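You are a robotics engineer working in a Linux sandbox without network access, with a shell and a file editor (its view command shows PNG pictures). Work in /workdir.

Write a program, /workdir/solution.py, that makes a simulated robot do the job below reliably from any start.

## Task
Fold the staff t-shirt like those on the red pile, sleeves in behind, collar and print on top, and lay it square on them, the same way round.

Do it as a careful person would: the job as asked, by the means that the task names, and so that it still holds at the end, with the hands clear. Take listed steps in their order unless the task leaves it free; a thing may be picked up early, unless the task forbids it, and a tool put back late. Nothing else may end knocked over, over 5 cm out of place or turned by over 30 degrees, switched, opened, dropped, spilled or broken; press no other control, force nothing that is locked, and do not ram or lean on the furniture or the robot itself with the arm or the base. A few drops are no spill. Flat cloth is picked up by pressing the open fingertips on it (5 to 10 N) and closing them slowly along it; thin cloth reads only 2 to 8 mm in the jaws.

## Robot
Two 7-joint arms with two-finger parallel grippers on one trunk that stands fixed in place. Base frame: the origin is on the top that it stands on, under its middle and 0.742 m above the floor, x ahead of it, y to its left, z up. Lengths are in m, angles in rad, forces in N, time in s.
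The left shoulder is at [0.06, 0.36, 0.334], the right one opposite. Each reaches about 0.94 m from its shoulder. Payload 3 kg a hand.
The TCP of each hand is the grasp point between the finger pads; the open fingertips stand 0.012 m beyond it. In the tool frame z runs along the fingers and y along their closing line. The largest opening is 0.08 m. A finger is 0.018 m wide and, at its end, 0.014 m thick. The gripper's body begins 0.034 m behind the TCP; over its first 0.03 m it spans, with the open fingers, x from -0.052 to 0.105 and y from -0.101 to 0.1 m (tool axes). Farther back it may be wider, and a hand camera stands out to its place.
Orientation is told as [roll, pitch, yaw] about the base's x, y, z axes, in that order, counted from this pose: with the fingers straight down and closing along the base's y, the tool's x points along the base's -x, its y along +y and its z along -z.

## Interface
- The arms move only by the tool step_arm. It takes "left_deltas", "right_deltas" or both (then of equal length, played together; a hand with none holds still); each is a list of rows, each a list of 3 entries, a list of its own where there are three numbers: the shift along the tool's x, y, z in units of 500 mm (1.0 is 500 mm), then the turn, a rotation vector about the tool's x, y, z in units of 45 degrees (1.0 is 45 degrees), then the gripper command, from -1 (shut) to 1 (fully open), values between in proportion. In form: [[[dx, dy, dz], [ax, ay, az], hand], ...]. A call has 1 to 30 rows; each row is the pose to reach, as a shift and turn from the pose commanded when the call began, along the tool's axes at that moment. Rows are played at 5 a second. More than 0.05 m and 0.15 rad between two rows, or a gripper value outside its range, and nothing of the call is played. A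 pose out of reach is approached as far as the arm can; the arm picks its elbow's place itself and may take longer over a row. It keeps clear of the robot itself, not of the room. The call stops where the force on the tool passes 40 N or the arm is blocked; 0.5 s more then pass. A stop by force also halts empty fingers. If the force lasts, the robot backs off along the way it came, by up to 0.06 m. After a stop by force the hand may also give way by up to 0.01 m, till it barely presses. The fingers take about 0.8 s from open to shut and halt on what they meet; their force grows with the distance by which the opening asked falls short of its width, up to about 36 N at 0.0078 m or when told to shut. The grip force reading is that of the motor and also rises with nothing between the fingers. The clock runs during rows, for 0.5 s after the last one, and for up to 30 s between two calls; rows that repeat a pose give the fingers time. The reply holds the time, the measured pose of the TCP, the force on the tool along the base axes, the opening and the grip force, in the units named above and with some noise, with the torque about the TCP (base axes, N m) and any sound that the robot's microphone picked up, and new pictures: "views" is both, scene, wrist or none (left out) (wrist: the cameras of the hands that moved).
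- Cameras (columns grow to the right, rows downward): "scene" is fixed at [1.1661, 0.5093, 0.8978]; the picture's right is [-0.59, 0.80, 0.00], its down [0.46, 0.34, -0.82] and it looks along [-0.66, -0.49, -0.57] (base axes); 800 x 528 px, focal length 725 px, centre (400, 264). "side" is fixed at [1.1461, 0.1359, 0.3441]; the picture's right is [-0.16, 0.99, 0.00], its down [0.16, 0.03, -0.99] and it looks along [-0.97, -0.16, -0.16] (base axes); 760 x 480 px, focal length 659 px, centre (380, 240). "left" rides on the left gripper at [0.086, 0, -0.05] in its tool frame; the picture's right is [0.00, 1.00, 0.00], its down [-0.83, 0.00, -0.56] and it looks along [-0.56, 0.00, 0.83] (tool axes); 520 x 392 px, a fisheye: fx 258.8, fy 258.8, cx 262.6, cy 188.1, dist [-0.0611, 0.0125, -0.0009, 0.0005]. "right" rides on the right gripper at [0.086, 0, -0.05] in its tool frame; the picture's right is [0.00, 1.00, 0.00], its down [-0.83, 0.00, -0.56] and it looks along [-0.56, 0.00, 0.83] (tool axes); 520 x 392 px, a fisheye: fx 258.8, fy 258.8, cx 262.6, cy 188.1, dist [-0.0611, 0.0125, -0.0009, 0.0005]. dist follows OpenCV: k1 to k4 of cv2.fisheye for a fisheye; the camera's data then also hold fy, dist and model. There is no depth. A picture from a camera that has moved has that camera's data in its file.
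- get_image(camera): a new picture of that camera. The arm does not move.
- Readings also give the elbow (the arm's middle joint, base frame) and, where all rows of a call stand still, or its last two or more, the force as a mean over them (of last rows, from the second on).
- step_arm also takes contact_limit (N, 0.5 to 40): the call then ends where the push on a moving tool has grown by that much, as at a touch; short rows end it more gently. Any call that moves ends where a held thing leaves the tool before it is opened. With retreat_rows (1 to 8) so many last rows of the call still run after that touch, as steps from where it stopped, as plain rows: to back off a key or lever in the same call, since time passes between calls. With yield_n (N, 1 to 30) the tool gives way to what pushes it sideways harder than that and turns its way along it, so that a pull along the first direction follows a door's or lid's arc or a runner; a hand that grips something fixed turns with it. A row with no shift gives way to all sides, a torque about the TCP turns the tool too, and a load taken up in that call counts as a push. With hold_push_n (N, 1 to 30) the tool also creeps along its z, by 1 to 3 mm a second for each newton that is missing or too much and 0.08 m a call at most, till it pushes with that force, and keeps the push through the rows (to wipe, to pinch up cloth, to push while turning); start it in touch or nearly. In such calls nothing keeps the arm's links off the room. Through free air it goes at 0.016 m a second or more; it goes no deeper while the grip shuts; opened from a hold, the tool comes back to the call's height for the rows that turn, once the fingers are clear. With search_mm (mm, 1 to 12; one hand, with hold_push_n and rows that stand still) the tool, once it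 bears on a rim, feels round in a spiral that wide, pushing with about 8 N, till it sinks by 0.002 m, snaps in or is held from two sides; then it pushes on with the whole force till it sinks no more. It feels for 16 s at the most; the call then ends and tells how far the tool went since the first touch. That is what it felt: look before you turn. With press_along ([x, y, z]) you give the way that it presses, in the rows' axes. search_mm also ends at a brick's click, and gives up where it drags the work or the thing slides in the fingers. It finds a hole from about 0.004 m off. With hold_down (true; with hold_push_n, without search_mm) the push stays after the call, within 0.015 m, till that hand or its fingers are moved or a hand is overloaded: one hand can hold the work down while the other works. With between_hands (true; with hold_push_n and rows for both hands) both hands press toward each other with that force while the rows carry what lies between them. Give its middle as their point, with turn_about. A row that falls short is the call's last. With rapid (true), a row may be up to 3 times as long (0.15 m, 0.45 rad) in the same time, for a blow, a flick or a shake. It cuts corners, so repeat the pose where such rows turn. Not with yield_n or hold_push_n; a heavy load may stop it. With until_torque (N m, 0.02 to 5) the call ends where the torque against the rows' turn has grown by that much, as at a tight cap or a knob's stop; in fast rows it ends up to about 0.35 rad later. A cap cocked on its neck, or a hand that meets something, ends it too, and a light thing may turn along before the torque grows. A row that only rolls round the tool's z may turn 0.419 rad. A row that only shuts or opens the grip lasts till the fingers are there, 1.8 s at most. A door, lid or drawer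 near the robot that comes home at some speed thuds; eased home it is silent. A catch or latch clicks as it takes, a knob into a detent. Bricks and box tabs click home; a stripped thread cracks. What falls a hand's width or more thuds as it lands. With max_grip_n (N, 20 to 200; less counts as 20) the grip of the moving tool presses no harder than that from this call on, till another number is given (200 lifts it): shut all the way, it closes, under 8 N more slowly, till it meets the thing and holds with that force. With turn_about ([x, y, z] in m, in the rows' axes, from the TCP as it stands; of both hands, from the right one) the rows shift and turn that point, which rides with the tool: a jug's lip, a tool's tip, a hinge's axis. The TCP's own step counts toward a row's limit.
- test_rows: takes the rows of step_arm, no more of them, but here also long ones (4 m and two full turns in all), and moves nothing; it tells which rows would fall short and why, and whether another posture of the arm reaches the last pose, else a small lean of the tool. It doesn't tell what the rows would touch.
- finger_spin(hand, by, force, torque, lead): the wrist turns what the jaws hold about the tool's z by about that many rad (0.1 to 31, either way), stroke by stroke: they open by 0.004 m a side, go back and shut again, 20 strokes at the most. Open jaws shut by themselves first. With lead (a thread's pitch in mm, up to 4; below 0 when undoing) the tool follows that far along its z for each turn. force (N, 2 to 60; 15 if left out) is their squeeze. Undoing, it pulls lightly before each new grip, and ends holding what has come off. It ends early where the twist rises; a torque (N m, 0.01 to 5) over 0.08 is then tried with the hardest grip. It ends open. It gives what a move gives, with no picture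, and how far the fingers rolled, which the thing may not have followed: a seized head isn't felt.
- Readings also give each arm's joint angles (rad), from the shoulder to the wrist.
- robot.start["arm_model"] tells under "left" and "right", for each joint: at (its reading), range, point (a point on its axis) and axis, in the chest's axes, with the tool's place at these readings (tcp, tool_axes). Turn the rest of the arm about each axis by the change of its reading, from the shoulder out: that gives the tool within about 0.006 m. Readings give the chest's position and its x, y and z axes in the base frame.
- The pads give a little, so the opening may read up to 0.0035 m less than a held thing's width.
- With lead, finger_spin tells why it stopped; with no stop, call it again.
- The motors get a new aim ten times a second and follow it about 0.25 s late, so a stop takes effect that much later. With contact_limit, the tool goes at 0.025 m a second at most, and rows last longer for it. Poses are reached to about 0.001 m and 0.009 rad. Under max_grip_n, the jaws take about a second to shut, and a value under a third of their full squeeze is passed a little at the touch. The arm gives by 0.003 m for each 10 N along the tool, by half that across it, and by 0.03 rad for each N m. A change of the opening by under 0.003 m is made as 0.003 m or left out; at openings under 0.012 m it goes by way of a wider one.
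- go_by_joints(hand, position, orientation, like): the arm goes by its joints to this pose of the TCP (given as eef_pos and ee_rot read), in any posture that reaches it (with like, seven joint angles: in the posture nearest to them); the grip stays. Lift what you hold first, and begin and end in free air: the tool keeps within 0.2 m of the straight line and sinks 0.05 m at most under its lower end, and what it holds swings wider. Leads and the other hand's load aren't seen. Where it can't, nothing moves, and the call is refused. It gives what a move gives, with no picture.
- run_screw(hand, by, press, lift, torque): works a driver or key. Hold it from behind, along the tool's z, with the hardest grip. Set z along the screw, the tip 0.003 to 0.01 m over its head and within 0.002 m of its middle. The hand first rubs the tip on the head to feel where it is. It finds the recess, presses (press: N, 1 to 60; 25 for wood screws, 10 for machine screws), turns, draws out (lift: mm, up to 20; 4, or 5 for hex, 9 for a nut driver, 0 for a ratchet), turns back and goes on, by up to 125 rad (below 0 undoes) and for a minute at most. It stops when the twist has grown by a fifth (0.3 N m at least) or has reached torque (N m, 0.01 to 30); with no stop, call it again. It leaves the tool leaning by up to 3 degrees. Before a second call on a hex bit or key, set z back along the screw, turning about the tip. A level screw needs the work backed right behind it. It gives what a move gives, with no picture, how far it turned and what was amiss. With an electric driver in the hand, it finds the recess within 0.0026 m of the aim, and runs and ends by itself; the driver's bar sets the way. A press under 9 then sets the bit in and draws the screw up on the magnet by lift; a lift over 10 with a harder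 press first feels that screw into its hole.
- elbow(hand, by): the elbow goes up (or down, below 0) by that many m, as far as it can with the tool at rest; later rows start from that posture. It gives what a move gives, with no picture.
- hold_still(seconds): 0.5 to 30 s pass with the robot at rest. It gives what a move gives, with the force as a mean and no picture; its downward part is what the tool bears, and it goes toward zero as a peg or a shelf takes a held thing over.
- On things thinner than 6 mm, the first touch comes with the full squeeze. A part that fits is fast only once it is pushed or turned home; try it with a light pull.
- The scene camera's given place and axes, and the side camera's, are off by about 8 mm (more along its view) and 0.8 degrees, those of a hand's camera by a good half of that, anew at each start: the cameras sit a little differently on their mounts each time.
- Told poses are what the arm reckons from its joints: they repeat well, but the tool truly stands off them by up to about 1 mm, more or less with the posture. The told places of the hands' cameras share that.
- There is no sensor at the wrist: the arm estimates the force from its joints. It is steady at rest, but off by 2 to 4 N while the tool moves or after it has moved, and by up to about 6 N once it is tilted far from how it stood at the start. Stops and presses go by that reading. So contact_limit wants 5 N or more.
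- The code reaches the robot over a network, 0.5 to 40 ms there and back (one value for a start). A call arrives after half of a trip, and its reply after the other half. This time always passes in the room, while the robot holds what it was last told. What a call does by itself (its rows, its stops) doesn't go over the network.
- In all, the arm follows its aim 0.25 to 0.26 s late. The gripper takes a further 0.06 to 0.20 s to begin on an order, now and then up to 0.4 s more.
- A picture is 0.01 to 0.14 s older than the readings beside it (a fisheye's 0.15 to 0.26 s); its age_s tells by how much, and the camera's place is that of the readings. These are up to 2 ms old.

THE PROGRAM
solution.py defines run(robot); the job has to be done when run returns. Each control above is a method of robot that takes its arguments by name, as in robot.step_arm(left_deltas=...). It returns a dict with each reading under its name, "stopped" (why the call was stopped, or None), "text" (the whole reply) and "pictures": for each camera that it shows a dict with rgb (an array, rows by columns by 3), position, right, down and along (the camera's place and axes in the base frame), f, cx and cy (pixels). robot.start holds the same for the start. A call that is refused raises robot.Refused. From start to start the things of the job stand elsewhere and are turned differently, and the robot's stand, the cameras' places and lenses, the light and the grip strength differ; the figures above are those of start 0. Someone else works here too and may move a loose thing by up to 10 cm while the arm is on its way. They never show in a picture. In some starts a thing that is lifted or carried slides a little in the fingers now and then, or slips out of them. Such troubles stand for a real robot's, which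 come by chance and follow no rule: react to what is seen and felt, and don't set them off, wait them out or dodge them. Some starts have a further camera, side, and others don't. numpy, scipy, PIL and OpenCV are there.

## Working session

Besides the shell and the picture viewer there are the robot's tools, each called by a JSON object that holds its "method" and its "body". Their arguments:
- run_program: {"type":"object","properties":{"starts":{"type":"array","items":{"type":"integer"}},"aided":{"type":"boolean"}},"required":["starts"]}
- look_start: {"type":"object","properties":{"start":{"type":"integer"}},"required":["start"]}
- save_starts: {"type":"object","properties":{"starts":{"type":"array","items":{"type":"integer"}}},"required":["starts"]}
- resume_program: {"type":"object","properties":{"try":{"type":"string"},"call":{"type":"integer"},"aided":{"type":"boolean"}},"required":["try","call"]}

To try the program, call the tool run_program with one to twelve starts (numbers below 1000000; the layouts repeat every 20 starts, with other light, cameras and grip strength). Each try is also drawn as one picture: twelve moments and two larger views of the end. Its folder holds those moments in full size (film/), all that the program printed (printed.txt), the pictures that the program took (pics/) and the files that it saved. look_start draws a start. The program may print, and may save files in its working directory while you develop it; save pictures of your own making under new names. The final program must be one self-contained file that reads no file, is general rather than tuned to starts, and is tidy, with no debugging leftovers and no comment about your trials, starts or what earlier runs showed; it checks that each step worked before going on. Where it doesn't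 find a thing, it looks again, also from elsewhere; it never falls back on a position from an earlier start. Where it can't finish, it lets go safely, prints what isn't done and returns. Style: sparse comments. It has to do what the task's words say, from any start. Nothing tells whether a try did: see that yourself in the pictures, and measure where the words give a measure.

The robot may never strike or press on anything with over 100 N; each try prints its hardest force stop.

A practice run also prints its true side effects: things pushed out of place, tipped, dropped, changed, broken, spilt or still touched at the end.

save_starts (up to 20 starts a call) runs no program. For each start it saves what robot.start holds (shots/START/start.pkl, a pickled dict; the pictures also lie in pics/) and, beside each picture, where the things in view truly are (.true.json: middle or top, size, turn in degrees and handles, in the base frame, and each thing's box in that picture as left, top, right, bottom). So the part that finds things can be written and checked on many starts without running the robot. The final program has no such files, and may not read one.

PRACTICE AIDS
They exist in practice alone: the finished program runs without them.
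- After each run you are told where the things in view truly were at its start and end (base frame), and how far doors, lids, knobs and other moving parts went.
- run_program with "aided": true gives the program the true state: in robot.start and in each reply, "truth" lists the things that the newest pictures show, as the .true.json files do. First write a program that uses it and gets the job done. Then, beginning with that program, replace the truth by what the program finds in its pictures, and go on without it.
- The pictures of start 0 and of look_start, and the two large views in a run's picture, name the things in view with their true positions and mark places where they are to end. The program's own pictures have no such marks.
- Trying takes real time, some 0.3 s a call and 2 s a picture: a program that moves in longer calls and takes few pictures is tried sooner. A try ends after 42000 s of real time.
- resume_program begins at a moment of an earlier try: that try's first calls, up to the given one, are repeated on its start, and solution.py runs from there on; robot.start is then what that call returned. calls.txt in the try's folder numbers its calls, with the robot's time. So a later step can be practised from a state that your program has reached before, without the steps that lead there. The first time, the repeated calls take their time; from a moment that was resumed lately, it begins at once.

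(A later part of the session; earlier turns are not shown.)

```bash
cd /workdir && cat dev/job.py
```

```text
HANG = np.array([0.38, 0.0, 1.04])
HANG_YAW = {"left": 0.55, "right": 3.54}
BACK_LENGTH = 0.66
HEM = 0.052
DIAGONAL = 0.732
SEAM = 0.23
EMPTY = 0.0006
BOTH_LAYERS = 0.0055
ATTEMPTS = 8
PATS = np.array([(-0.11, 0.115), (0.02, 0.115), (0.14, 0.115), (0.14, 0.05), (0.14, -0.05), (0.14, -0.115), (0.02, -0.115), (-0.11, -0.115)])
LOOKOUTS = np.array([[(0.5, 0.3, 0), (0.4, -0.14, 0)], [(0.35, 0.62, 0), (0.45, -0.5, 0)], [(0.62, 0.2, 0), (0.3, -0.2, 0)]])


class Job:
    def __init__(self, robot):
        self.arms = Arms(robot)
        self.trim = {h: np.zeros(3) for h in HANDS}
        self.idle = dict.fromkeys(HANDS, 0.0)
        self.table = -0.005
        self.pile = self.home = self.brink = None
        self.spread_on = self.folded = None
        self.attempt = 0

    def holds(self, hand):
        return self.arms.aim[hand][2] == 0

    def has_cloth(self, hand):
        return self.holds(hand) and EMPTY <= self.arms.width(hand) < 0.025

    def insist(self, complaint, errors, limits):
        """Limits widen a little with each attempt."""
        log('insist',complaint,np.array(errors,float),np.array(limits))  #dev
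        if np.any(np.greater(errors, np.multiply(limits, 1 + 0.1 * self.attempt))):
            raise Setback(complaint)
        if VAR.get('force','#') in complaint: VAR.pop('force'); raise Setback('FORCED '+complaint)  #dev

    def go(self, *steps, **options):
        if not self.arms.move(*steps, **options):
            raise Setback(self.arms.reading["stopped"] or "a pose was out of reach")
        if any(self.holds(h) and not self.has_cloth(h) for h in HANDS):
            raise Setback("the shirt is not in the fingers")

    def set_jaws(self, hands, opening):
        for _ in range(3):
            if self.arms.move({h: (None, None, opening) for h in hands}, views='both' * (opening == 0)):
                return

    def route(self, *stations):
        """Steps through stations {hand: (position, yaw, tilt)}, each hand leaning as its arm needs."""
        now = {h: (p, *yaw_and_tilt(turn)) for h, (p, turn, _) in self.arms.aim.items() if any(h in s for s in stations)}
        paths = {h: [] for h in now}
        for station in stations:
            legs = {}
            for h, old in now.items():
                now[h] = (*station[h], *(None, old[1], np.zeros(3))[len(station[h]):]) if h in station else old
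                legs[h] = [(p, easy_yaw(h, p, yaw), tilt) for p, yaw, tilt in (old, now[h])]
            count = np.ceil(max(max(length(b[0] - a[0]) / 0.069, abs(b[1] - a[1]) / 0.45, 1) for a, b in legs.values()))
            for h, leg in legs.items():
                for f in np.arange(1, count + 1) / count:
                    p, yaw, tilt = (a + f * (b - a) for a, b in zip(*leg))
                    paths[h].append((p if f == 1 or self.holds(h) else kept_clear(h, p), yaw, tilt))
        poses = {h: [None if h in paths else self.arms.aim[h]] * max(map(len, paths.values())) for h in HANDS}
        for h in sorted(paths, reverse=True) * len(paths):
            poses[h] = leaning_path(h, paths[h], poses[OTHER[h]], self.pile)
        return [dict(zip(paths, step)) for step in zip(*(poses[h] for h in paths))]

    def overhead(self, hand, target, height, yaw=None):
        ahead = toward(bearing(hand, target) if yaw is None else yaw)
        reach = (target - SHOULDER[hand]) * LEVEL
        place = kept_clear(hand, target + height * UP - unit(reach) * excess(length(reach) - 0.56))
        p, turn = camera_pose(place, target + 0.12 * height * ahead, np.cross(UP, ahead))
        return (p, *yaw_and_tilt(turn))

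    def photograph(self, hands, *steps):
        self.go(*steps, {"rows": 2, **{h: () for h in hands}}, views="both", **FAST)  #dev
        #final self.go(*steps, {"rows": 2, **{h: () for h in hands}}, views="wrist", **FAST)
        return [View(self.arms.reading["pictures"][h], self.trim[h]) for h in hands]

    def look(self, station):
        """Pictures from the hands of a station; any other free hand goes aside."""
        free = [h for h in HANDS if not self.holds(h)]
        rise = {h: (self.arms.place(h) * LEVEL + 0.24 * UP,) for h in free if self.arms.place(h)[2] < 0.2}
        aside = {h: (np.array([0.36, 0.69 * SIDE[h], 0.36]), -0.3 * SIDE[h]) for h in free}
        steps = self.route(*filter(None, [rise, aside | station]))
        steps[-1] = {h: (*pose, 0.08) for h, pose in steps[-1].items()}
        views = self.photograph(list(station), *steps) if station else self.go(*steps, **FAST)
        self.arms.raise_elbows(free)
        return views

    def look_at(self, target):
        hand = min(HANDS, key=lambda h: self.holds(h) + abs(length((target - SHOULDER[h]) * LEVEL) - 0.4))
        return self.look({hand: self.overhead(hand, target, 0.46)})

    def search(self, name, find):
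        views = []
        for left, right in LOOKOUTS:
            views += self.look({"left": self.overhead("left", left, 0.58), "right": self.overhead("right", right, 0.62)})
            found = find(views)
            if found is not None:
                return found, views
        raise Setback(f"{name} is not in view")

    def pinch(self, grips, opening, slack=0.15, inward=0.0, thickness=EMPTY):
        """Pinch up cloth at {hand: (point, yaw)}; a hand leans only about its closing line."""
        twist, tilt = (m.ravel() for m in np.meshgrid(np.linspace(-slack, slack, 13), np.linspace(-0.64, 0.64, 33)))
        options = {}
        for h, (p, yaw) in grips.items():
            p = p * LEVEL + (self.table + PILE_HEIGHT * (pile_gap(self.pile, p) < 0.02) + 0.016) * UP
            turns = spin((yaw + twist)[:, None] * UP) @ DOWNWARD @ spin(tilt[:, None] * [0, 1, 0])
            cost = 0.1 * tilt ** 2 + 0.02 * (twist / slack) ** 2 + 0.2 * excess(abs(wound(h, p, yaw + twist)) - 2.4)
            options[h] = (p, turns, cost + 0.5 * strain(h, p + 0.06 * UP, turns, self.pile))
        chosen = best_pair(options, self.pile, self.arms.aim)
        log('pinch',{h:(np.round(options[h][0]-.016*UP,3).tolist(),*np.round([grips[h][1],twist[i],tilt[i],strain(h,options[h][0],options[h][1][i],self.pile)],2).tolist()) for h,i in chosen.items()})  #dev
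        for h, i in chosen.items():
            spot, turn = options[h][0] + inward * abs(twist[i]), options[h][1][i]
            self.go(*self.route({h: (kept_clear(h, spot + 0.134 * UP), *yaw_and_tilt(turn))}), **FAST)
            self.arms.raise_elbows([h], 0.06)
            self.go({h: (spot + 0.064 * UP, turn, opening)}, {h: (spot + 0.026 * UP,), "step": 0.013}, **FAST)
            self.touch(h)
        if thickness == EMPTY:
            self.set_jaws(grips, 0.0)
        for h in grips:
            for again in range(2):
                if self.holds(h) and self.arms.width(h) >= thickness:
                    break
                if self.holds(h):
                    log('MISSED',h)  #dev
                    self.set_jaws([h], opening + 0.01 * again)
                self.press_and_shut(h)
        self.go()

    def touch(self, hand):
        self.idle[hand] = -self.arms.aim[hand][1][:, 2] @ self.arms.reading[hand + "_force"]
        self.arms.move({hand: (self.arms.place(hand) * LEVEL + (self.table - 0.005) * UP,)}, step=0.004, contact_limit=5)

    def press_and_shut(self, hand):
        push = float(np.clip(8 + self.idle[hand], 6.5, 10))
        if not self.arms.move({"rows": 5, hand: ()}, {hand: (None, None, 0.0)}, hold_push_n=push, views='both'):
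            self.set_jaws([hand], 0.0)

    def locate_pile(self):
        """Seen from two opposite ways, the print also shows how far each camera sits off its told place."""
        rough, survey = self.search("the pile", lambda views: find_pile(views, self.table))
        target = rough(0.03, 0, PILE_HEIGHT)
        views = [self.look({"right": self.overhead("right", target, 0.44, bearing("right", target) + turn)})[0]
                 for turn in (-0.6, np.pi - 0.6)]
        views += self.look({"left": self.overhead("left", rough(0.07), 0.48)})
        marks = [find_print(*plan_view([v], self.table + PILE_HEIGHT), rough(PILE_PRINT)) for v in views]
        if any(mark is None for mark in marks) or np.ptp(marks, axis=0).max() > 0.06:
            raise Setback("the views of the pile do not agree")
        for h, i in (("right", 0), ("left", 2)):
            self.trim[h] += ((marks[0] + marks[1]) / 2 - marks[i]) @ views[i].axes
        views = [View(v.camera, self.trim[h]) for v, h in zip(views + survey, ("right", "right", "left", *HANDS))]
        piles = [find_pile([v], self.table) or rough for v in views[:2]]
        log('trim',self.trim,*[(p.origin.round(4),round(np.degrees(p.angle),1),0) for p in piles])  #dev
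        self.pile = Frame((piles[0].origin + piles[1].origin) / 2, heading(piles[0].a + piles[1].a))
        self.brink = find_brink(views, self.pile)

    def pinch_tip(self):
        """The left hand takes the heap by a tip that sticks out; returns the heap's middle."""
        heap, _ = self.search("the shirt", lambda views: loose_cloth(views, self.pile))
        found = sorted(tips(heap), key=lambda t: self.brink.local(t[0])[0] > 0.01)
        tip, out = found[self.attempt // 2 % len(found)]
        heap = loose_cloth(self.look({"left": self.overhead("left", tip - 0.03 * out, 0.42)}), self.pile)
        if heap is None:
            raise Setback("the shirt is no longer where it was seen")
        tip, out = min(tips(heap), key=lambda t: length(t[0] - tip))
        self.pinch({"left": (GRID[heap][length(GRID[heap] - tip) < 0.04].mean(0), heading(-out))}, 0.06, slack=1.1)
        if not self.attempt:
            self.table = self.pile.origin[2] = self.arms.place("left")[2] - 0.016
        return GRID[heap].mean(0)

    def pinch_chest(self):
        """Hung by the right of its chest, a folded shirt has the left sleeve's corner lowest."""
        shirt, self.folded = self.folded, None
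        spots = shirt(0.22, np.linspace(-0.09, -0.04, 11))
        gap = pile_gap(self.pile, spots)
        spot = spots[excess(0.07 - np.maximum(gap, -2.5 * gap)).argmin()]
        self.look({})
        yaw = min((shirt.angle + np.pi / 2, shirt.angle - np.pi / 2), key=lambda yaw: abs(wound("right", spot, yaw) - 0.6))
        self.pinch({"right": (spot, yaw)}, 0.064, thickness=BOTH_LAYERS)
        return spot

    def hang(self, hand, middle):
        self.look({})
        p, tilt = self.arms.place(hand), 1.45 * toward(bearing(hand, HANG) - np.pi / 2)
        self.go(*self.route({hand: ((p + middle) / 2 * LEVEL + max(p[2], 0.25) * UP,)},
                            {hand: (middle * LEVEL + max(p[2], 0.65) * UP, HANG_YAW[hand])},
                            {hand: (HANG, HANG_YAW[hand], tilt)}), **FAST)

    def take_lowest(self, hand):
        eye, ways = HANG * LEVEL + 0.265 * UP, toward(-SIDE[hand] * np.radians([92, 148, 120]))
        poses = [camera_pose(eye - 0.31 * way, eye + 0.065 * UP, np.cross(UP, way)) for way in ways]
        for lower in (0, 0.2, 0.4):
            if lower:
                self.go({OTHER[hand]: (HANG - lower * UP,)})
            corner = lowest_corner([self.photograph([hand], {hand: pose})[0] for pose in poses], eye + 0.035 * UP)
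            log('corner',corner)  #dev
            if corner is not None:
                break
        else:
            raise Setback("no hanging corner is in view")
        spot = corner + 0.024 * UP
        for way in ways[::-1]:
            turn = spin(1.6 * np.cross(way, UP)) @ down(heading(way))
            self.go({hand: (spot - 0.11 * way, turn)}, {hand: (spot + 0.008 * way,), "step": 0.025}, **FAST)
            self.set_jaws([hand], 0.0)
            if self.has_cloth(hand):
                return length(self.arms.place(OTHER[hand]) - spot)
            self.go({hand: (None, None, 0.08)}, {hand: (spot - 0.11 * way,)})
        raise Setback("the hanging corner was missed")

    def hand_over(self, hand, span):
        """The upper hand goes down past the lower one and lets go."""
        def ends(slope):
            arm = (span / 2 - 0.025) * np.array([0, np.cos(slope), SIDE[hand] * np.sin(slope)])
            return {h: (HANG - 0.4 * UP + SIDE[h] * arm, -SIDE[h] * np.pi / 2) for h in HANDS}

        self.go(*self.route(ends(0), ends(-0.7)), views='scene', **FAST)
        self.set_jaws([hand], 0.08)

    def push_pile(self, hand, goal, tilt):
        """The fingertips push the pile's far end towards the other hand."""
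        way = -SIDE[hand] * self.pile.l
        turn = spin(tilt * np.cross(way, UP)) @ down(heading(-way))
        start, end = (pile(0.11, 0.151 * SIDE[hand], 0.023) for pile in (self.pile, goal))
        self.go(*self.route({hand: (start - 0.04 * way + 0.16 * UP, *yaw_and_tilt(turn))}), **FAST)
        sag = self.arms.place(hand) - self.arms.measured(hand)[0]
        beside = start - 0.04 * way + sag
        self.arms.move({hand: (beside + 0.08 * UP, turn, 0.025), "step": 0.03}, {hand: (beside,)},
                       {hand: (start + sag,)}, {hand: (end + sag,)}, step=0.009, views='both')
        self.go({hand: (self.arms.place(hand) - 0.035 * way + 0.015 * UP,)})
        views = self.look({"right": self.overhead("right", goal(0.03, 0, PILE_HEIGHT), 0.44)})
        self.pile = find_pile(views, self.table, goal(PILE_PRINT)) or goal
        log('slid',*[np.array([*f.local(self.pile.origin),np.degrees(wrap(self.pile.angle-f.angle))]).round(3) for f in (goal,self.home)])  #dev
        self.look({})

    def fetch_pile(self):
        """A pile whose far corner is out of the left hand's reach is turned nearer until the job is done."""
        beyond = length((self.pile(0.147, -0.14) - SHOULDER["left"]) * LEVEL) - 0.918
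        if beyond > 0.025:
            self.home = self.home or self.pile
            turned = Frame(self.pile(-0.16), self.pile.angle + beyond / 0.31)
            self.push_pile("right", Frame(turned(0.16), turned.angle), 0.2)

    def put_pile_back(self):
        for _ in range(2):
            if self.home and self.home.local(self.pile(0.11))[1] > 0.02:
                self.look({})
                self.push_pile("left", self.home, 0.6)

    def take_diagonal(self):
        """The lowest point of a hanging shirt is a corner; hung by a sleeve, it is the opposite hem corner."""
        middle = HANG if any(map(self.holds, HANDS)) else self.pinch_chest() if self.folded else self.pinch_tip()
        for _ in range(3):
            hand = next(filter(self.holds, HANDS))
            self.hang(hand, middle)
            if hand == "left":
                self.fetch_pile()
            span, middle = self.take_lowest(OTHER[hand]), HANG
            log('span',span)  #dev
            if span > 0.66:
                return max(span + 0.022, DIAGONAL)
            self.hand_over(hand, span)
        raise Setback("the shirt does not hang free")

    def spread(self, diagonal):
        """Taut between a sleeve and the opposite hem corner, the shirt is swept onto the table, shoulders first."""
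        run = spreading_site(self.pile, self.brink)
        sleeve = run(0.17, 0.25, 0.04 + 0.03 * (pile_gap(self.pile, run(0.17, 0.25)) < 0.04))
        rays = sleeve + np.linspace(0.47, diagonal - 0.02, 9)[:, None, None] * toward(run.angle - np.arange(1.25, 1.6, 0.03))
        along, across = run.local(rays[:-1])
        cost = awkward("right", rays[:-1]) + 2 * excess(self.brink.local(rays[-1])[0] + 0.13) + 0.05 * across - 0.3 * along
        i, j = np.unravel_index(cost.argmin(), cost.shape)
        ray, rest = rays[:, j], rays[i, j]
        log('spread',run.origin,np.degrees(run.angle),length(self.arms.place("left") - self.arms.place("right")),np.array(run.local(ray[-1])),np.array(run.local(rest)))  #dev

        def hold(*places):
            return {h: (p, run.angle + turn) for h, p, turn in zip(HANDS, places, (-np.pi / 2, np.pi / 2))}

        def taut(p, slope=0.5):
            return hold(p, p + diagonal * (np.sin(slope) * UP - np.cos(slope) * run.l))

        self.go(*self.route(hold(run(0.05, 0.27, 0.58), run(0.05, -0.39, 0.64)), taut(run(-0.09, 0.2, 0.31))), **FAST)
        self.arms.raise_elbows(HANDS)
        steps = self.route(taut(run(-0.11, 0.2, 0.258)), taut(run(-0.015, 0.217, 0.218)), taut(sleeve))
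        self.go(steps[0] | {"rows": 3}, *steps[1:], views='scene', **FAST)
        self.go(*self.route({"right": (ray[-3] + 0.27 * UP,)}, {"right": (ray[-1] + 0.1 * UP,)},
                            {"right": (rest + 0.05 * UP,)}), step=0.045)
        self.set_jaws(["right"], 0.08)
        return Frame(run(0.013, 0.005), run.angle - 0.33)

    def look_at_collar(self, site):
        cloth = loose_cloth(self.look_at(site(0.05, -0.01)), self.pile)
        found = None if cloth is None else find_collar(cloth, site)
        if found: log('neck',found[0].origin,np.degrees(found[0].angle),np.array(site.local(found[0].origin)),*[e[58] for e in found[1]])  #dev
        return found or (None, None)

    def release_sleeve(self, site):
        """The sleeve is kept for another sweep unless both shoulders lie open."""
        neck, edges = self.look_at_collar(site)
        p = self.arms.place("left")
        if not neck or neck.local(p)[1] < 0.235:
            if neck or self.attempt % 2:
                self.go({"left": (kept_clear("left", p - 0.12 * self.brink.a + 0.03 * UP),)}, {"left": (None, None, 0.08)})
            raise Setback("the shirt did not spread out")
        slope = wrap(heading(edges[1][45] - edges[1][8]) - neck.angle + np.pi / 2)
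        log('slope',slope)  #dev
        if slope < 0.27 and not self.attempt:
            raise Setback("a shoulder is tucked under")
        seam = Frame(edges[0][0], heading(edges[0][50] - edges[0][5]))
        along, across = seam.local(p)
        log('sleeve',along,across,neck.local(p)[1])  #dev
        self.go({"left": (seam(max(along, 0.24), min(across, -0.022), p[2]),)}, step=0.015)
        # The loosened fingers stroke the sleeve's pleat off the shoulder.
        p = self.arms.place("left") - 0.016 * UP
        self.arms.move({"left": (p, None, 0.016)}, {"left": (p + 0.08 * toward(site.angle + 0.33),)}, step=0.012)
        self.set_jaws(["left"], 0.08)

    def take_shoulders(self, site, next_site):
        neck, edges = self.look_at_collar(site)
        if not neck:
            raise Setback("the collar does not lie open")
        grips, flips, i = {}, {}, round(0.145 / CELL)
        for h, edge in zip(HANDS, edges):
            inward = heading(edge[i + 6] - edge[i - 12]) - SIDE[h] * np.pi / 2
            p = edge[i] + 0.018 * toward(inward)
            poses = (p, inward), (next_site(SHOULDER_DROP, SIDE[h] * SHOULDER_GRIP), next_site.angle)
            flips[h] = min((0, np.pi * (h == "left")), key=lambda flip: np.ptp([0, *(wound(h, q, yaw + flip) for q, yaw in poses)]))
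            grips[h] = (p, inward + flips[h])
        self.pinch(grips, 0.05, slack=0.7, inward=0.022 * neck.a)
        log("flips",flips)  #dev
        self.spread_on = None
        return flips

    def halve(self, site, flips):
        """Hanging by its shoulders, the shirt is laid down hem first and then back over itself."""
        log('halve',site.origin,np.degrees(site.angle))  #dev

        def hold(along, up, tilt=0.35):
            return {h: (site(along, SIDE[h] * SHOULDER_GRIP, up), site.angle + flips[h], tilt * site.l) for h in HANDS}

        planned, site = site, Frame(site(HEM, 0.022), site.angle)
        hanging = hold(0.08, 0.69, 0)
        rise = {h: (kept_clear(h, 0.8 * self.arms.place(h) + 0.2 * hanging[h][0] + 0.1 * UP),) for h in HANDS}
        self.go(*self.route(rise, hanging), **FAST)
        self.go(*self.route(hold(-0.03, 0.671)), {"rows": 5}, views='scene')
        self.arms.raise_elbows(HANDS)
        self.go(*self.route(hold(-0.03, 0.626), hold(0.12, 0.561), hold(0.24, 0.441)), step=0.03)
        corner = find_hem(common(self.photograph(HANDS), "cloth", GRID + (self.table + 0.004) * UP, unseen=1), planned)
        offset = corner - (HEM, SEAM)
        shift = np.clip(np.nan_to_num(offset), -0.04, (0.02, 0.04))
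        site = Frame(planned(*shift), site.angle)
        log('hem',corner,site.origin)  #dev
        end = hold(SHOULDER_DROP, 0.025, 0.4)
        for p, _, _ in end.values():
            p[2] += np.interp(pile_gap(self.pile, p), [0.04, 0.12, 0.14], [PILE_HEIGHT + 0.008, 0.012, 0])
        above = {h: (p + 0.015 * site.a + 0.05 * UP, *turn) for h, (p, *turn) in end.items()}
        self.go(*self.route(hold(0.395, 0.311, 0), hold(0.195, 0.21, 0.4), above, end), step=0.03, views='scene')
        self.arms.move({h: (self.arms.place(h) - 0.005 * SIDE[h] * site.l,) for h in HANDS})
        self.set_jaws(HANDS, 0.04)
        self.folded = site
        self.insist("the hem does not lie straight", abs(np.nan_to_num(offset - shift, nan=0.025)), 0.022)

    def take_crease(self):
        """Both hands pinch the two layers where the left side is to fold under."""
        site = self.folded
        views = self.look_at(site(0.17, 0.03))
        cloth, ink = plan_view(views, self.table + 0.012)
        middle, mask = find_print(cloth, ink, site(PRINT)), loose_cloth(views, self.pile)
        if middle is None or mask is None:
            # Face down, the right of its chest lies on the left.
            self.folded = None if mask is None else Frame(site(0, 0.17), site.angle)
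            raise Setback("the print is not on top")
        rim, horns = rim_and_horns(mask)
        expected = Frame(middle, site.angle)(HORN[0] - PRINT, HORN[1])
        horn = min(rim[horns], key=lambda p: length(p - expected), default=middle)
        log('horn',np.array(site.local(horn)),np.array(site.local(middle)))  #dev
        self.insist("the chest does not lie flat", np.abs(Frame(expected, site.angle).local(horn)), (0.032, 0.04))
        angle = heading(middle - horn) + np.arcsin(HORN[1] / length(middle - horn))
        shirt = self.folded = Frame(Frame(horn, angle)(*-HORN, self.table), angle)
        fold = 0.15 + np.median(np.nan_to_num(run_out(cloth, shirt(0.15, CREASE + np.linspace(-0.02, 0.02, 5)), shirt.a, 0.28)))
        log('crease',shirt.origin,np.degrees(wrap(shirt.angle-site.angle)),np.array(site.local(shirt.origin)),fold,0.15+run_out(cloth, shirt(0.15, [-.14,0,.14]), shirt.a, 0.28),shirt.local(middle)[0])  #dev
        self.insist("the halved shirt is not as long as the pile", abs(fold - PILE_SIZE[0]), 0.024)
        near = np.clip(shirt.local(site(HEM + 0.026, CREASE))[0], 0.06, 0.088)
        grips = {"right": (shirt(near, CREASE), shirt.angle), "left": (shirt(fold - 0.03, CREASE), shirt.angle + np.pi)}
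        self.pinch(grips, 0.064, thickness=BOTH_LAYERS)
        return fold

    def follow_pile(self):
        """The pile may have been moved since it was measured."""
        views = self.photograph(["right"])
        seen = find_pile(views, self.table, self.pile(PILE_PRINT), 0.45)
        log('follow',seen and (np.round(self.pile.local(seen.origin),4),np.degrees(wrap(seen.angle-self.pile.angle))))  #dev
        if seen and length(seen.origin - self.pile.origin) + 0.2 * abs(wrap(seen.angle - self.pile.angle)) > 0.03:
            self.pile = seen

    def lay_on_pile(self, fold):
        """Hanging by one crease, the shirt tucks its far side under as it is laid out and back."""
        shirt, self.folded = Frame(self.folded(fold / 2), self.folded.angle), None
        along = {h: shirt.local(self.arms.place(h))[0] + SIDE[h] * 0.002 for h in HANDS}
        lean = {h: yaw_and_tilt(self.arms.aim[h][1])[1] @ shirt.l + 0.15 * (h == "right") for h in HANDS}

        def hold(across, up, tilt=0.0, share=1.0, lead=0.0):
            turn = wrap(self.pile.angle - shirt.angle + 1) - 1
            f = Frame(shirt.origin + share * (self.pile.origin - shirt.origin), shirt.angle + share * turn)
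            near = f(along["right"], across, PILE_HEIGHT + up)
            far = near + (along["left"] - along["right"]) * toward(f.angle + np.arange(-lead, 0.6, 0.005))
            far = far[excess(length(far - SHOULDER["left"]) - 0.93).argmin()]
            return {h: (p, f.angle + np.pi * (h == "left"), lean[h] * f.l - tilt * f.a) for h, p in zip(HANDS, (far, near))}

        self.go(*self.route(hold(0.0, 0.3, share=0)), views='scene')
        self.go(*self.route(*[hold(0.03 + 0.21 * s, 0.54, share=s) for s in (0.15, 0.6, 1)]), views='both')
        self.follow_pile()
        self.go(*self.route(hold(0.16, 0.54)), step=0.025)
        self.arms.raise_elbows(HANDS)
        self.go(*self.route(hold(0.095, 0.515)), {"rows": 3}, step=0.02)
        self.go(*self.route(hold(-0.05, 0.38), hold(-0.14, 0.29, lead=0.05)), step=0.025, views='both')
        self.go(*self.route(hold(0.015, 0.13, 0.3), hold(0.121, 0.036, 0.5)), step=0.025, views='both')
        self.set_jaws(HANDS, 0.035)
        self.folded = Frame(self.pile(-fold / 2), self.pile.angle)
        self.arms.move({h: (self.arms.place(h) - 0.07 * self.arms.aim[h][1][:, 2],) for h in HANDS}, step=0.02)

    def pat_edges(self):
        self.look({})
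        for p in self.pile(*PATS.T, PILE_HEIGHT):
            if awkward("right", p) < 0.04:
                yaw = self.pile.angle + np.pi / 2 * (wound("right", p, self.pile.angle) < 0.5)
                self.go(*self.route({"right": (p + 0.09 * UP, yaw)}, {"right": (p + 0.055 * UP, yaw)}), **FAST)
                self.arms.move({"right": (p + 0.005 * UP, None, 0.05)}, step=0.004, contact_limit=5)
                self.go({"right": (p + 0.09 * UP,)})

    def check_pile(self, fold):
        views = self.look({"right": self.overhead("right", self.pile.origin, 0.5)})
        self.arms.robot.get_image(camera='side') if 'side' in self.arms.robot.start['pictures'] else 0  #dev
        cloth, ink = plan_view(views, self.table + PILE_HEIGHT + 0.013)
        middle = find_print(cloth, ink, self.folded(PRINT))
        if middle is None:
            raise Setback("the print is not on top of the pile")
        offset = np.subtract(self.folded.local(middle), (PRINT, 0))
        self.folded = Frame(self.folded(*offset), self.folded.angle)
        self.insist("the shirt is not in the middle of the pile", abs(offset), 0.028)
        reach = [np.nan_to_num(side, nan=1).max() for side in sides(cloth, self.pile, 0.26)[2:]]
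        self.insist("the shirt sticks out over the pile", reach - PILE_SIZE[[1, 1, 0, 0]] / 2, (0.033, 0.033, 0.03, 0.036))

    def fold_shirt(self):
        if not self.pile:
            self.locate_pile()
        site, self.spread_on = self.spread_on, None
        if not site:
            site = self.spread(self.take_diagonal())
            self.release_sleeve(site)
            self.spread_on = site
        next_site = halving_site(self.pile, self.brink)
        self.halve(next_site, self.take_shoulders(site, next_site))
        fold = self.take_crease()
        self.lay_on_pile(fold)
        with suppress(Setback):
            self.pat_edges()
        self.check_pile(fold)

    def regroup(self):
        """After a setback at most one hand keeps the shirt, and none if it still lies as last seen."""
        keeper = None if self.spread_on or self.folded else next(filter(self.has_cloth, HANDS), None)
        self.set_jaws([h for h in HANDS if h != keeper], 0.08)

    def let_go(self):
        for hand in filter(self.holds, HANDS):
            spot = halving_site(self.pile, self.brink)(0.15, 0.1)
            with suppress(Setback):
                self.look({})
                self.go(*self.route({hand: (spot + 0.85 * UP, HANG_YAW[hand])}, {hand: (spot + 0.5 * UP, 0.0)}))
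                self.arms.raise_elbows([hand])
                self.go(*self.route({hand: (spot + 0.14 * UP,)}))
            self.set_jaws([hand], 0.08)
        self.look({})

    def persevere(self):
        for self.attempt in range(ATTEMPTS):
            try:
                self.fold_shirt()
                return True
            except (Setback, self.arms.robot.Refused) as setback:
                print(f"Attempt {self.attempt + 1}: {setback}.")
                log('SETBACK',self.attempt,setback)  #dev
                with suppress(self.arms.robot.Refused):
                    self.regroup()
        return False


def run(robot):
    dev_setup(robot)  #dev
    job = Job(robot)
    if not job.persevere():
        print("Not done: the shirt does not lie neatly folded on the pile.")
        with suppress(Setback, robot.Refused):
            job.let_go()
    with suppress(Setback, robot.Refused):
        job.put_pile_back()
    if job.home and length(job.pile.origin - job.home.origin) > 0.045:
        print("Not done: the pile is not back in its place.")
```

```bash
cd /workdir && cat dev/motion.py dev/sight.py
```

```text
import re
from contextlib import suppress

import cv2
import numpy as np
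from scipy import ndimage
from scipy.optimize import least_squares
from scipy.spatial.transform import Rotation

HANDS = ("left", "right")
OTHER = {"left": "right", "right": "left"}
SIDE = {"left": 1.0, "right": -1.0}
SHOULDER = {h: np.array([0.06, 0.36 * SIDE[h], 0.334]) for h in HANDS}
UP = np.array([0.0, 0.0, 1.0])
LEVEL = np.array([1.0, 1.0, 0.0])
DOWNWARD = np.diag([-1.0, 1.0, -1.0])
CAMERA_AT = np.array([0.086, 0.0, -0.05])
CAMERA_AXES = np.array([[0, 1, 0], [-0.8268, 0, -0.5625], [-0.5625, 0, 0.8268]]).T
FAST = dict(rapid=True, step=0.07, swing=0.24)


class Setback(Exception):
    pass


def unit(v):
    v = np.asarray(v, float)
    return v / (np.linalg.norm(v, axis=-1, keepdims=True) + 1e-12)


def length(v):
    return np.linalg.norm(v, axis=-1)


def heading(v):
    return np.arctan2(v[1], v[0])


def toward(angle):
    return np.stack([np.cos(angle), np.sin(angle), np.zeros_like(angle, float)], -1)


def wrap(angle, period=2 * np.pi):
    return (angle + period / 2) % period - period / 2


def excess(x):
    return np.maximum(x, 0)


def spin(rotvec):
    return Rotation.from_rotvec(rotvec).as_matrix()


def down(yaw):
    return spin(yaw * UP) @ DOWNWARD


def bearing(hand, p):
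    return heading(p - SHOULDER[hand])


def wound(hand, p, yaw):
    """How far the wrist is turned from the middle of its range."""
    return wrap(yaw - bearing(hand, p) + 0.785 * SIDE[hand])


def easy_yaw(hand, p, yaw):
    return bearing(hand, p) - 0.785 * SIDE[hand] + wound(hand, p, yaw)


def yaw_and_tilt(turn):
    tilt = unit(np.cross(-UP, turn[:, 2])) * np.arccos(min(1, -turn[2, 2]))
    return heading(spin(-tilt) @ turn[:, 1]) - np.pi / 2, tilt


def camera_pose(place, target, right):
    along = unit(np.subtract(target, place))
    right = unit(right - along * np.dot(right, along))
    axes = np.stack([right, np.cross(along, right), along], 1)
    turn = Rotation.from_matrix(axes @ CAMERA_AXES.T).as_matrix()
    return place - turn @ CAMERA_AT, turn


class Arms:
    """Plays steps of the form {hand: (position, orientation, opening)}; None keeps a value."""

    def __init__(self, robot):
        self.robot = robot
        self.reading = robot.start
        self.aim = {h: (*self.measured(h), 0.08 if self.width(h) > 0.02 else 0.0) for h in HANDS}

    def measured(self, hand):
        turn = Rotation.from_euler("xyz", self.reading[hand + "_ee_rot"]).as_matrix()
        return np.array(self.reading[hand + "_eef_pos"]), turn @ DOWNWARD

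    def place(self, hand):
        return self.aim[hand][0]

    def width(self, hand):
        return self.reading[hand + "_gripper_width"]

    def track(self, steps, step, swing):
        now = {h: self.aim[h] for h in HANDS if any(h in s for s in steps)}
        track = {h: [] for h in now}
        for s in steps:
            goal, turns, count = {}, {}, s.get("rows", 1)
            for h, old in now.items():
                new = (*s.get(h, ()), None, None, None)
                goal[h] = tuple(o if n is None else n for o, n in zip(old, new))
                turns[h] = Rotation.from_matrix(old[1].T @ goal[h][1]).as_rotvec()
                need = max(length(goal[h][0] - old[0]) / s.get("step", step), length(turns[h]) / swing)
                count = max(count, int(np.ceil(need - 0.01)))
            for h, (p, turn, opening) in now.items():
                track[h] += [(p + f * (goal[h][0] - p), turn @ spin(f * turns[h]), goal[h][2])
                             for f in np.arange(1, count + 1) / count]
            now = goal
        return track

    def rows(self, track):
        rows = {}
        for h, poses in track.items():
            p, turn, _ = self.aim[h]
            rows[h + "_deltas"] = [[(turn.T @ (q - p) / 0.5).tolist(),
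                                    (Rotation.from_matrix(turn.T @ r).as_rotvec() * 4 / np.pi).tolist(),
                                    opening / 0.04 - 1] for q, r, opening in poses[:30]]
        return rows

    def move(self, *steps, step=0.04, swing=0.13, views=None, **options):
        """True if the hands arrive; rows that fall a little short on the way are passed over."""
        misses = 0
        while steps:
            track = self.track(steps, step, swing)
            steps = [dict(zip(track, poses)) for poses in zip(*track.values())]
            shown = {"views": views} if views and len(steps) <= 30 else {}
            self.reading = self.robot.step_arm(**self.rows(track), **options, **shown)
            short = re.search(r"out of reach\D*(\d+)", self.reading["text"])
            played = min(int(short[1]) if short else 30, len(steps))
            reached, steps = steps[played - 1], steps[played:]
            for h, pose in reached.items():
                moved = short or self.reading["stopped"] or "hold_push_n" in options
                self.aim[h] = (*self.measured(h), pose[2]) if moved else pose
            misses += bool(short)
            if self.reading["stopped"] or misses > 6:
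                return False
            if short and any(length(self.place(h) - p) > (0.08 if steps else 0.03) for h, (p, _, _) in reached.items()):
                return False
            if short and steps and misses == 1:
                self.raise_elbows(HANDS)
        return True

    def raise_elbows(self, hands, slack=0.11):
        for h in hands:
            p, turn, opening = self.aim[h]
            outward = unit(np.cross(UP, p - 0.207 * turn[:, 2] - SHOULDER[h]))
            if opening == 0.08 and abs(self.reading[h + "_joint angles"][2]) > 1.3:
                way = bearing(h, p)
                roll = SIDE[h] * (easy_yaw(h, p, yaw_and_tilt(turn)[0]) - way)
                with suppress(self.robot.Refused):
                    self.reading = self.robot.go_by_joints(
                        hand=h, position=p.tolist(), like=[-SIDE[h] * way, 0, 0, 2, 0, 1.4, roll],
                        orientation=Rotation.from_matrix(turn @ DOWNWARD).as_euler("xyz").tolist())
            elif abs((self.reading[h + "_elbow"] - SHOULDER[h]) @ outward) > slack:
                with suppress(self.robot.Refused):
                    self.reading = self.robot.elbow(hand=h, by=0.2)


CELL = 0.0025
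CORNER = np.array([-0.2, -0.8, 0.0])
GRID = CORNER + CELL * np.stack(np.meshgrid(np.arange(500), np.arange(700), [0], indexing="ij"), -1)[:, :, 0]
PILE_HEIGHT = 0.04
PILE_SIZE = np.array([0.345, 0.27])
PILE_PRINT = 0.085
PRINT = 0.24
HORN = np.array([-0.016, 0.0775])


class Frame:
    """A place on the table with a direction: `a` runs from collar to fold, `l` to its left."""

    def __init__(self, origin, angle):
        self.origin, self.angle = np.asarray(origin, float), angle
        self.a, self.l = toward(angle), toward(angle + np.pi / 2)

    def __call__(self, along=0.0, across=0.0, up=0.0):
        along, across, up = (np.asarray(v, float)[..., None] for v in (along, across, up))
        return self.origin + along * self.a + across * self.l + up * UP

    def local(self, p):
        return np.sum((p - self.origin) * self.a, -1), np.sum((p - self.origin) * self.l, -1)


def pile_gap(pile, p):
    along, across = pile.local(p)
    return np.maximum(abs(along) - PILE_SIZE[0] / 2, abs(across) - PILE_SIZE[1] / 2)


class View:
    """A hand camera's picture as layers that can be read at points of the room (NaN where unseen)."""

    def __init__(self, picture, trim=(0, 0, 0)):
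        self.camera = picture
        self.axes = np.stack([picture[axis] for axis in ("right", "down", "along")], 1)
        self.position = picture["position"] + self.axes @ trim
        rgb = cv2.GaussianBlur(picture["rgb"].astype(np.float32), (0, 0), 0.6)
        plain = (rgb.min(2) > 40) & (rgb.max(2) < 240) & (rgb.min(2) > 0.65 * rgb.max(2))
        if plain.sum() > 500:
            rgb /= np.median(rgb[plain] / rgb[plain][:, 1:2], 0)
        r, g, b = np.moveaxis(rgb, 2, 0)
        row, col = np.indices(r.shape)
        across = abs(col - picture["cx"])
        hidden = (row > 335) | ((row > 250) & (across > 60)) | (np.hypot(across, row - picture["cy"]) > 250)
        blind = np.where(hidden, np.nan, 0)
        self.ink = excess((g - b) / (r + 30) - 0.06) * np.clip(g / 70 - 1, 0, 1) + blind
        self.cloth = np.minimum(excess((r - g) / (r + 20) - 0.17) / 0.25 + self.ink / 0.1, 1)
        self.grey = np.log(g + 10) + blind

    def read(self, layer, points):
        c = self.camera
        x, y, z = np.moveaxis((points - self.position) @ self.axes, -1, 0)
        r = np.hypot(x, y) + 1e-9
        t = np.arctan2(r, z)
        scale = t * np.polyval([*c["dist"][::-1], 1], t * t) / r
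        where = [c["fy"] * scale * y + c["cy"], c["f"] * scale * x + c["cx"]]
        return ndimage.map_coordinates(getattr(self, layer), where, order=1, cval=np.nan)


def common(views, layer, points, unseen=0):
    return np.nan_to_num(np.fmin.reduce([v.read(layer, points) for v in views]), nan=unseen)


def clearest(views, layer, points):
    """Each point as seen by the nearest camera that has it in view."""
    values = np.array([v.read(layer, points) for v in views])
    distance = np.array([length(points - v.position) for v in views]) + 9 * np.isnan(values)
    return np.nan_to_num(np.take_along_axis(values, distance.argmin(0)[None], 0)[0])


def blur(field, size):
    return cv2.GaussianBlur(field.astype(np.float32), (0, 0), size / CELL)


def lookup(field, points):
    cells = np.moveaxis((points - CORNER)[..., :2] / CELL, -1, 0)
    return ndimage.map_coordinates(field, cells, order=1, mode="nearest")


def largest(mask):
    labels, count = ndimage.label(mask)
    return labels == np.argmax(np.bincount(labels.ravel())[1:]) + 1 if count else mask


def outline(mask):
    contours, _ = cv2.findContours(mask.astype(np.uint8), cv2.RETR_EXTERNAL, cv2.CHAIN_APPROX_NONE)
    cells = max(contours, key=len)[:, 0]
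    return GRID[cells[:, 1], cells[:, 0]]


def run_out(cloth, starts, way, reach):
    """How far the cloth goes on from each start along a direction (NaN if it does not end within reach)."""
    steps = np.arange(0, reach, 0.001)
    bare = lookup(cloth, np.atleast_2d(starts)[:, None] + steps[:, None] * way) < 0.5
    return np.where(bare.any(1) & ~bare[:, 0], steps[bare.argmax(1)], np.nan)


def sides(cloth, frame, reach=0.21):
    """Distances from a folded shirt's axes to its left, right, fold and collar edges."""
    along, across = np.linspace(-0.12, 0.14, 14), np.linspace(-0.11, 0.11, 12)
    return (along, across, *(run_out(cloth, frame(along), s * frame.l, reach - 0.04) for s in (1, -1)),
            *(run_out(cloth, frame(0, across), s * frame.a, reach) for s in (1, -1)))


def plan_view(views, height):
    return [clearest(views, layer, GRID + height * UP) for layer in ("cloth", "ink")]


def find_print(cloth, ink, near=None):
    within = near is None or length((GRID - near) * LEVEL) < 0.17
    yellow = blur(ink, 0.012) * (blur(cloth * (ink < 0.04), 0.04) > 0.15) * within
    emblem = largest(yellow > max(0.04, 0.55 * yellow.max()))
    return GRID[emblem].mean(0) if emblem.sum() * CELL ** 2 > 0.004 else None


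def find_pile(views, table, near=None, fit=0.2):
    """The pile's frame from its print and outline, if that share of the outline fits."""
    cloth, ink = plan_view(views, table + PILE_HEIGHT)
    middle = find_print(cloth, ink, near)
    if middle is None:
        return None
    middle[2] = table
    angles = np.radians(np.arange(0, 360, 3.0))
    guesses = Frame((middle - 0.075 * toward(angles))[:, None], angles[:, None])
    along, across = (m.ravel() for m in np.meshgrid(np.linspace(-0.21, 0.21, 43), np.linspace(-0.17, 0.17, 35)))
    weight = np.where((abs(along) < PILE_SIZE[0] / 2) & (abs(across) < PILE_SIZE[1] / 2), 2.0, -1.0)
    best = np.argmax(lookup(cloth, guesses(along, across)) @ weight)
    pile = Frame(guesses.origin[best, 0], angles[best])
    for _ in range(2):
        along, across, left, right, fold, collar = sides(cloth, pile)

        def misfit(q):
            return np.concatenate([left - q[1] - q[2] * along - PILE_SIZE[1] / 2,
                                   right + q[1] + q[2] * along - PILE_SIZE[1] / 2,
                                   fold - q[0] + q[2] * across - PILE_SIZE[0] / 2,
                                   collar + q[0] - q[2] * across - PILE_SIZE[0] / 2])

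        q = least_squares(lambda q: np.nan_to_num(misfit(q)), np.zeros(3), loss="soft_l1", f_scale=0.004).x
        pile = Frame(pile(q[0], q[1]), pile.angle + q[2])
    log('fit',np.mean(abs(misfit(q)) < 0.015))  #dev
    return pile if np.mean(abs(misfit(q)) < 0.015) > fit else None


def find_brink(views, pile):
    """The table's front edge: a line at table height that several views show in the same place."""
    angles = pile.angle + np.radians(np.arange(-40, 40, 0.5))
    offsets, run = np.arange(0.15, 0.5, 0.003), np.arange(-0.2, 0.76, 0.008)
    scores = []
    for angle in angles:
        points = Frame(pile.origin, angle)(offsets[:, None], run)
        contrast = []
        for v in views:
            grey = np.where((v.read("cloth", points) > 0.1) | (points[..., 0] < 0.17), np.nan, v.read("grey", points))
            jump = abs((grey[3:] - grey[:-3]).reshape(len(offsets) - 3, -1, 6).mean(2))
            contrast.append(np.minimum(np.nan_to_num(jump), 0.25).mean(1))
        scores.append(contrast)
    scores = np.array(scores)
    agreed = np.sort(ndimage.maximum_filter(scores, (3, 1, 5)), 1)[:, :-1].mean(1) + 0.2 * scores.mean(1)
    i, j = np.unravel_index(agreed.argmax(), agreed.shape)
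    rest=agreed.copy(); rest[max(0,i-16):i+16,max(0,j-12):j+12]=0; log('brink',agreed.max(),rest.max())  #dev
    return Frame(pile.origin + (offsets[j] + 0.0045) * toward(angles[i]), angles[i])


def loose_cloth(views, pile, height=0.005):
    cloth = common(views, "cloth", GRID + (pile.origin[2] + height) * UP)
    mask = largest(blur((cloth > 0.5) & (pile_gap(pile, GRID) > 0.02), 0.004) > 0.5)
    return ndimage.binary_fill_holes(mask) if mask.sum() * CELL ** 2 > 0.015 else None


def tips(mask):
    """Points where the cloth's outline sticks out, each with its outward direction, the sharpest first."""
    rim = outline(mask)
    around = lookup(blur(mask, 0.05), rim) + 0.3 * lookup(blur(mask, 0.02), rim)
    found = []
    for i in np.argsort(around):
        if all(length(rim[i] - p) > 0.08 for p, _ in found):
            near = GRID[mask][length(GRID[mask] - rim[i]) < 0.07]
            found.append((rim[i], unit(rim[i] - near.mean(0))))
    return found


def rim_and_horns(mask):
    """The outline, anticlockwise in even steps, and the indices of its sharp outward corners."""
    rim = ndimage.gaussian_filter1d(outline(mask), 1.0, axis=0, mode="wrap")
    if np.cross(rim, np.roll(rim, -1, 0))[:, 2].sum() < 0:
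        rim = rim[::-1]
    run = np.cumsum(length(rim - np.roll(rim, 1, 0)))
    rim = np.stack([np.interp(np.arange(0, run[-1], CELL), run, c, period=run[-1]) for c in rim.T], 1)
    before, after = unit(rim - np.roll(rim, 7, 0)), unit(np.roll(rim, -7, 0) - rim)
    bend = np.arctan2(np.cross(before, after)[:, 2], np.sum(before * after, 1))
    return rim, np.flatnonzero((bend > 0.35) & (bend == ndimage.maximum_filter1d(bend, 15, mode="wrap")))


def find_collar(mask, expected):
    """The neck's frame and the shoulders' edges, left then right: two horns on the outline with a hollow between."""
    rim, horns = rim_and_horns(mask)
    best, found = 3.0, None
    for i in horns:
        for j in horns[(abs((horns - i) % len(rim) * CELL - 0.17) < 0.06)]:
            neck = Frame((rim[i] + rim[j]) / 2, heading(rim[i] - rim[j]) - np.pi / 2)
            hollow = neck.local(np.roll(rim, -i, 0)[:(j - i) % len(rim)])[0]
            edges = [rim[(k + way * np.arange(70)) % len(rim)] for k, way in ((i, -1), (j, 1))]
            slopes = [np.arctan2(*neck.local(neck.origin + e[40] - e[0]) * np.array([1, s])) for e, s in zip(edges, (1, -1))]
            misfit = length([(length(rim[i] - rim[j]) - 0.155) / 0.025, np.log(max(hollow.mean(), 1e-4) / 0.013) / 0.55,
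                             *((slope - 0.5) / 0.3 for slope in slopes), wrap(neck.angle - expected.angle) / 0.5,
                             length((neck.origin - expected.origin) * LEVEL) / 0.08])
            if misfit < best:
                best, found = misfit, (Frame(neck(0.016, 0, expected.origin[2]), neck.angle), edges)
    log('collar', best)  #dev
    return found


def find_hem(cloth, site):
    """Where the hem and the left seam of the shirt's lying end are on a site (NaN if unseen)."""
    span = np.linspace(-0.02, 0.02, 5)
    hem = 0.14 - np.median(run_out(cloth, site(0.14, 0.14 + span), -site.a, 0.22))
    seam = 0.12 + np.median(run_out(cloth, site(np.nan_to_num(hem) + 0.05 + span, 0.12), site.l, 0.2))
    return np.array([hem, seam])


def lowest_corner(views, centre):
    """The lowest part of the hanging cloth near a point, from its outlines in several views."""
    span = np.arange(-0.17, 0.17, 0.005)
    points = centre + np.stack(np.meshgrid(span, span, span[12:], indexing="ij"), -1)
    labels, _ = ndimage.label(np.all([v.read("cloth", points) > 0.4 for v in views], 0), np.ones((3, 3, 3)))
    solid = points[(np.bincount(labels.ravel()) > 150)[labels] & (labels > 0)]
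    if not len(solid):
        return None
    bottom = solid[np.argsort(solid[:, 2])[3]]
    end = solid[(solid[:, 2] < bottom[2] + 0.03) & (length(solid - bottom) < 0.06)]
    return np.append(end.mean(0)[:2], bottom[2])
```

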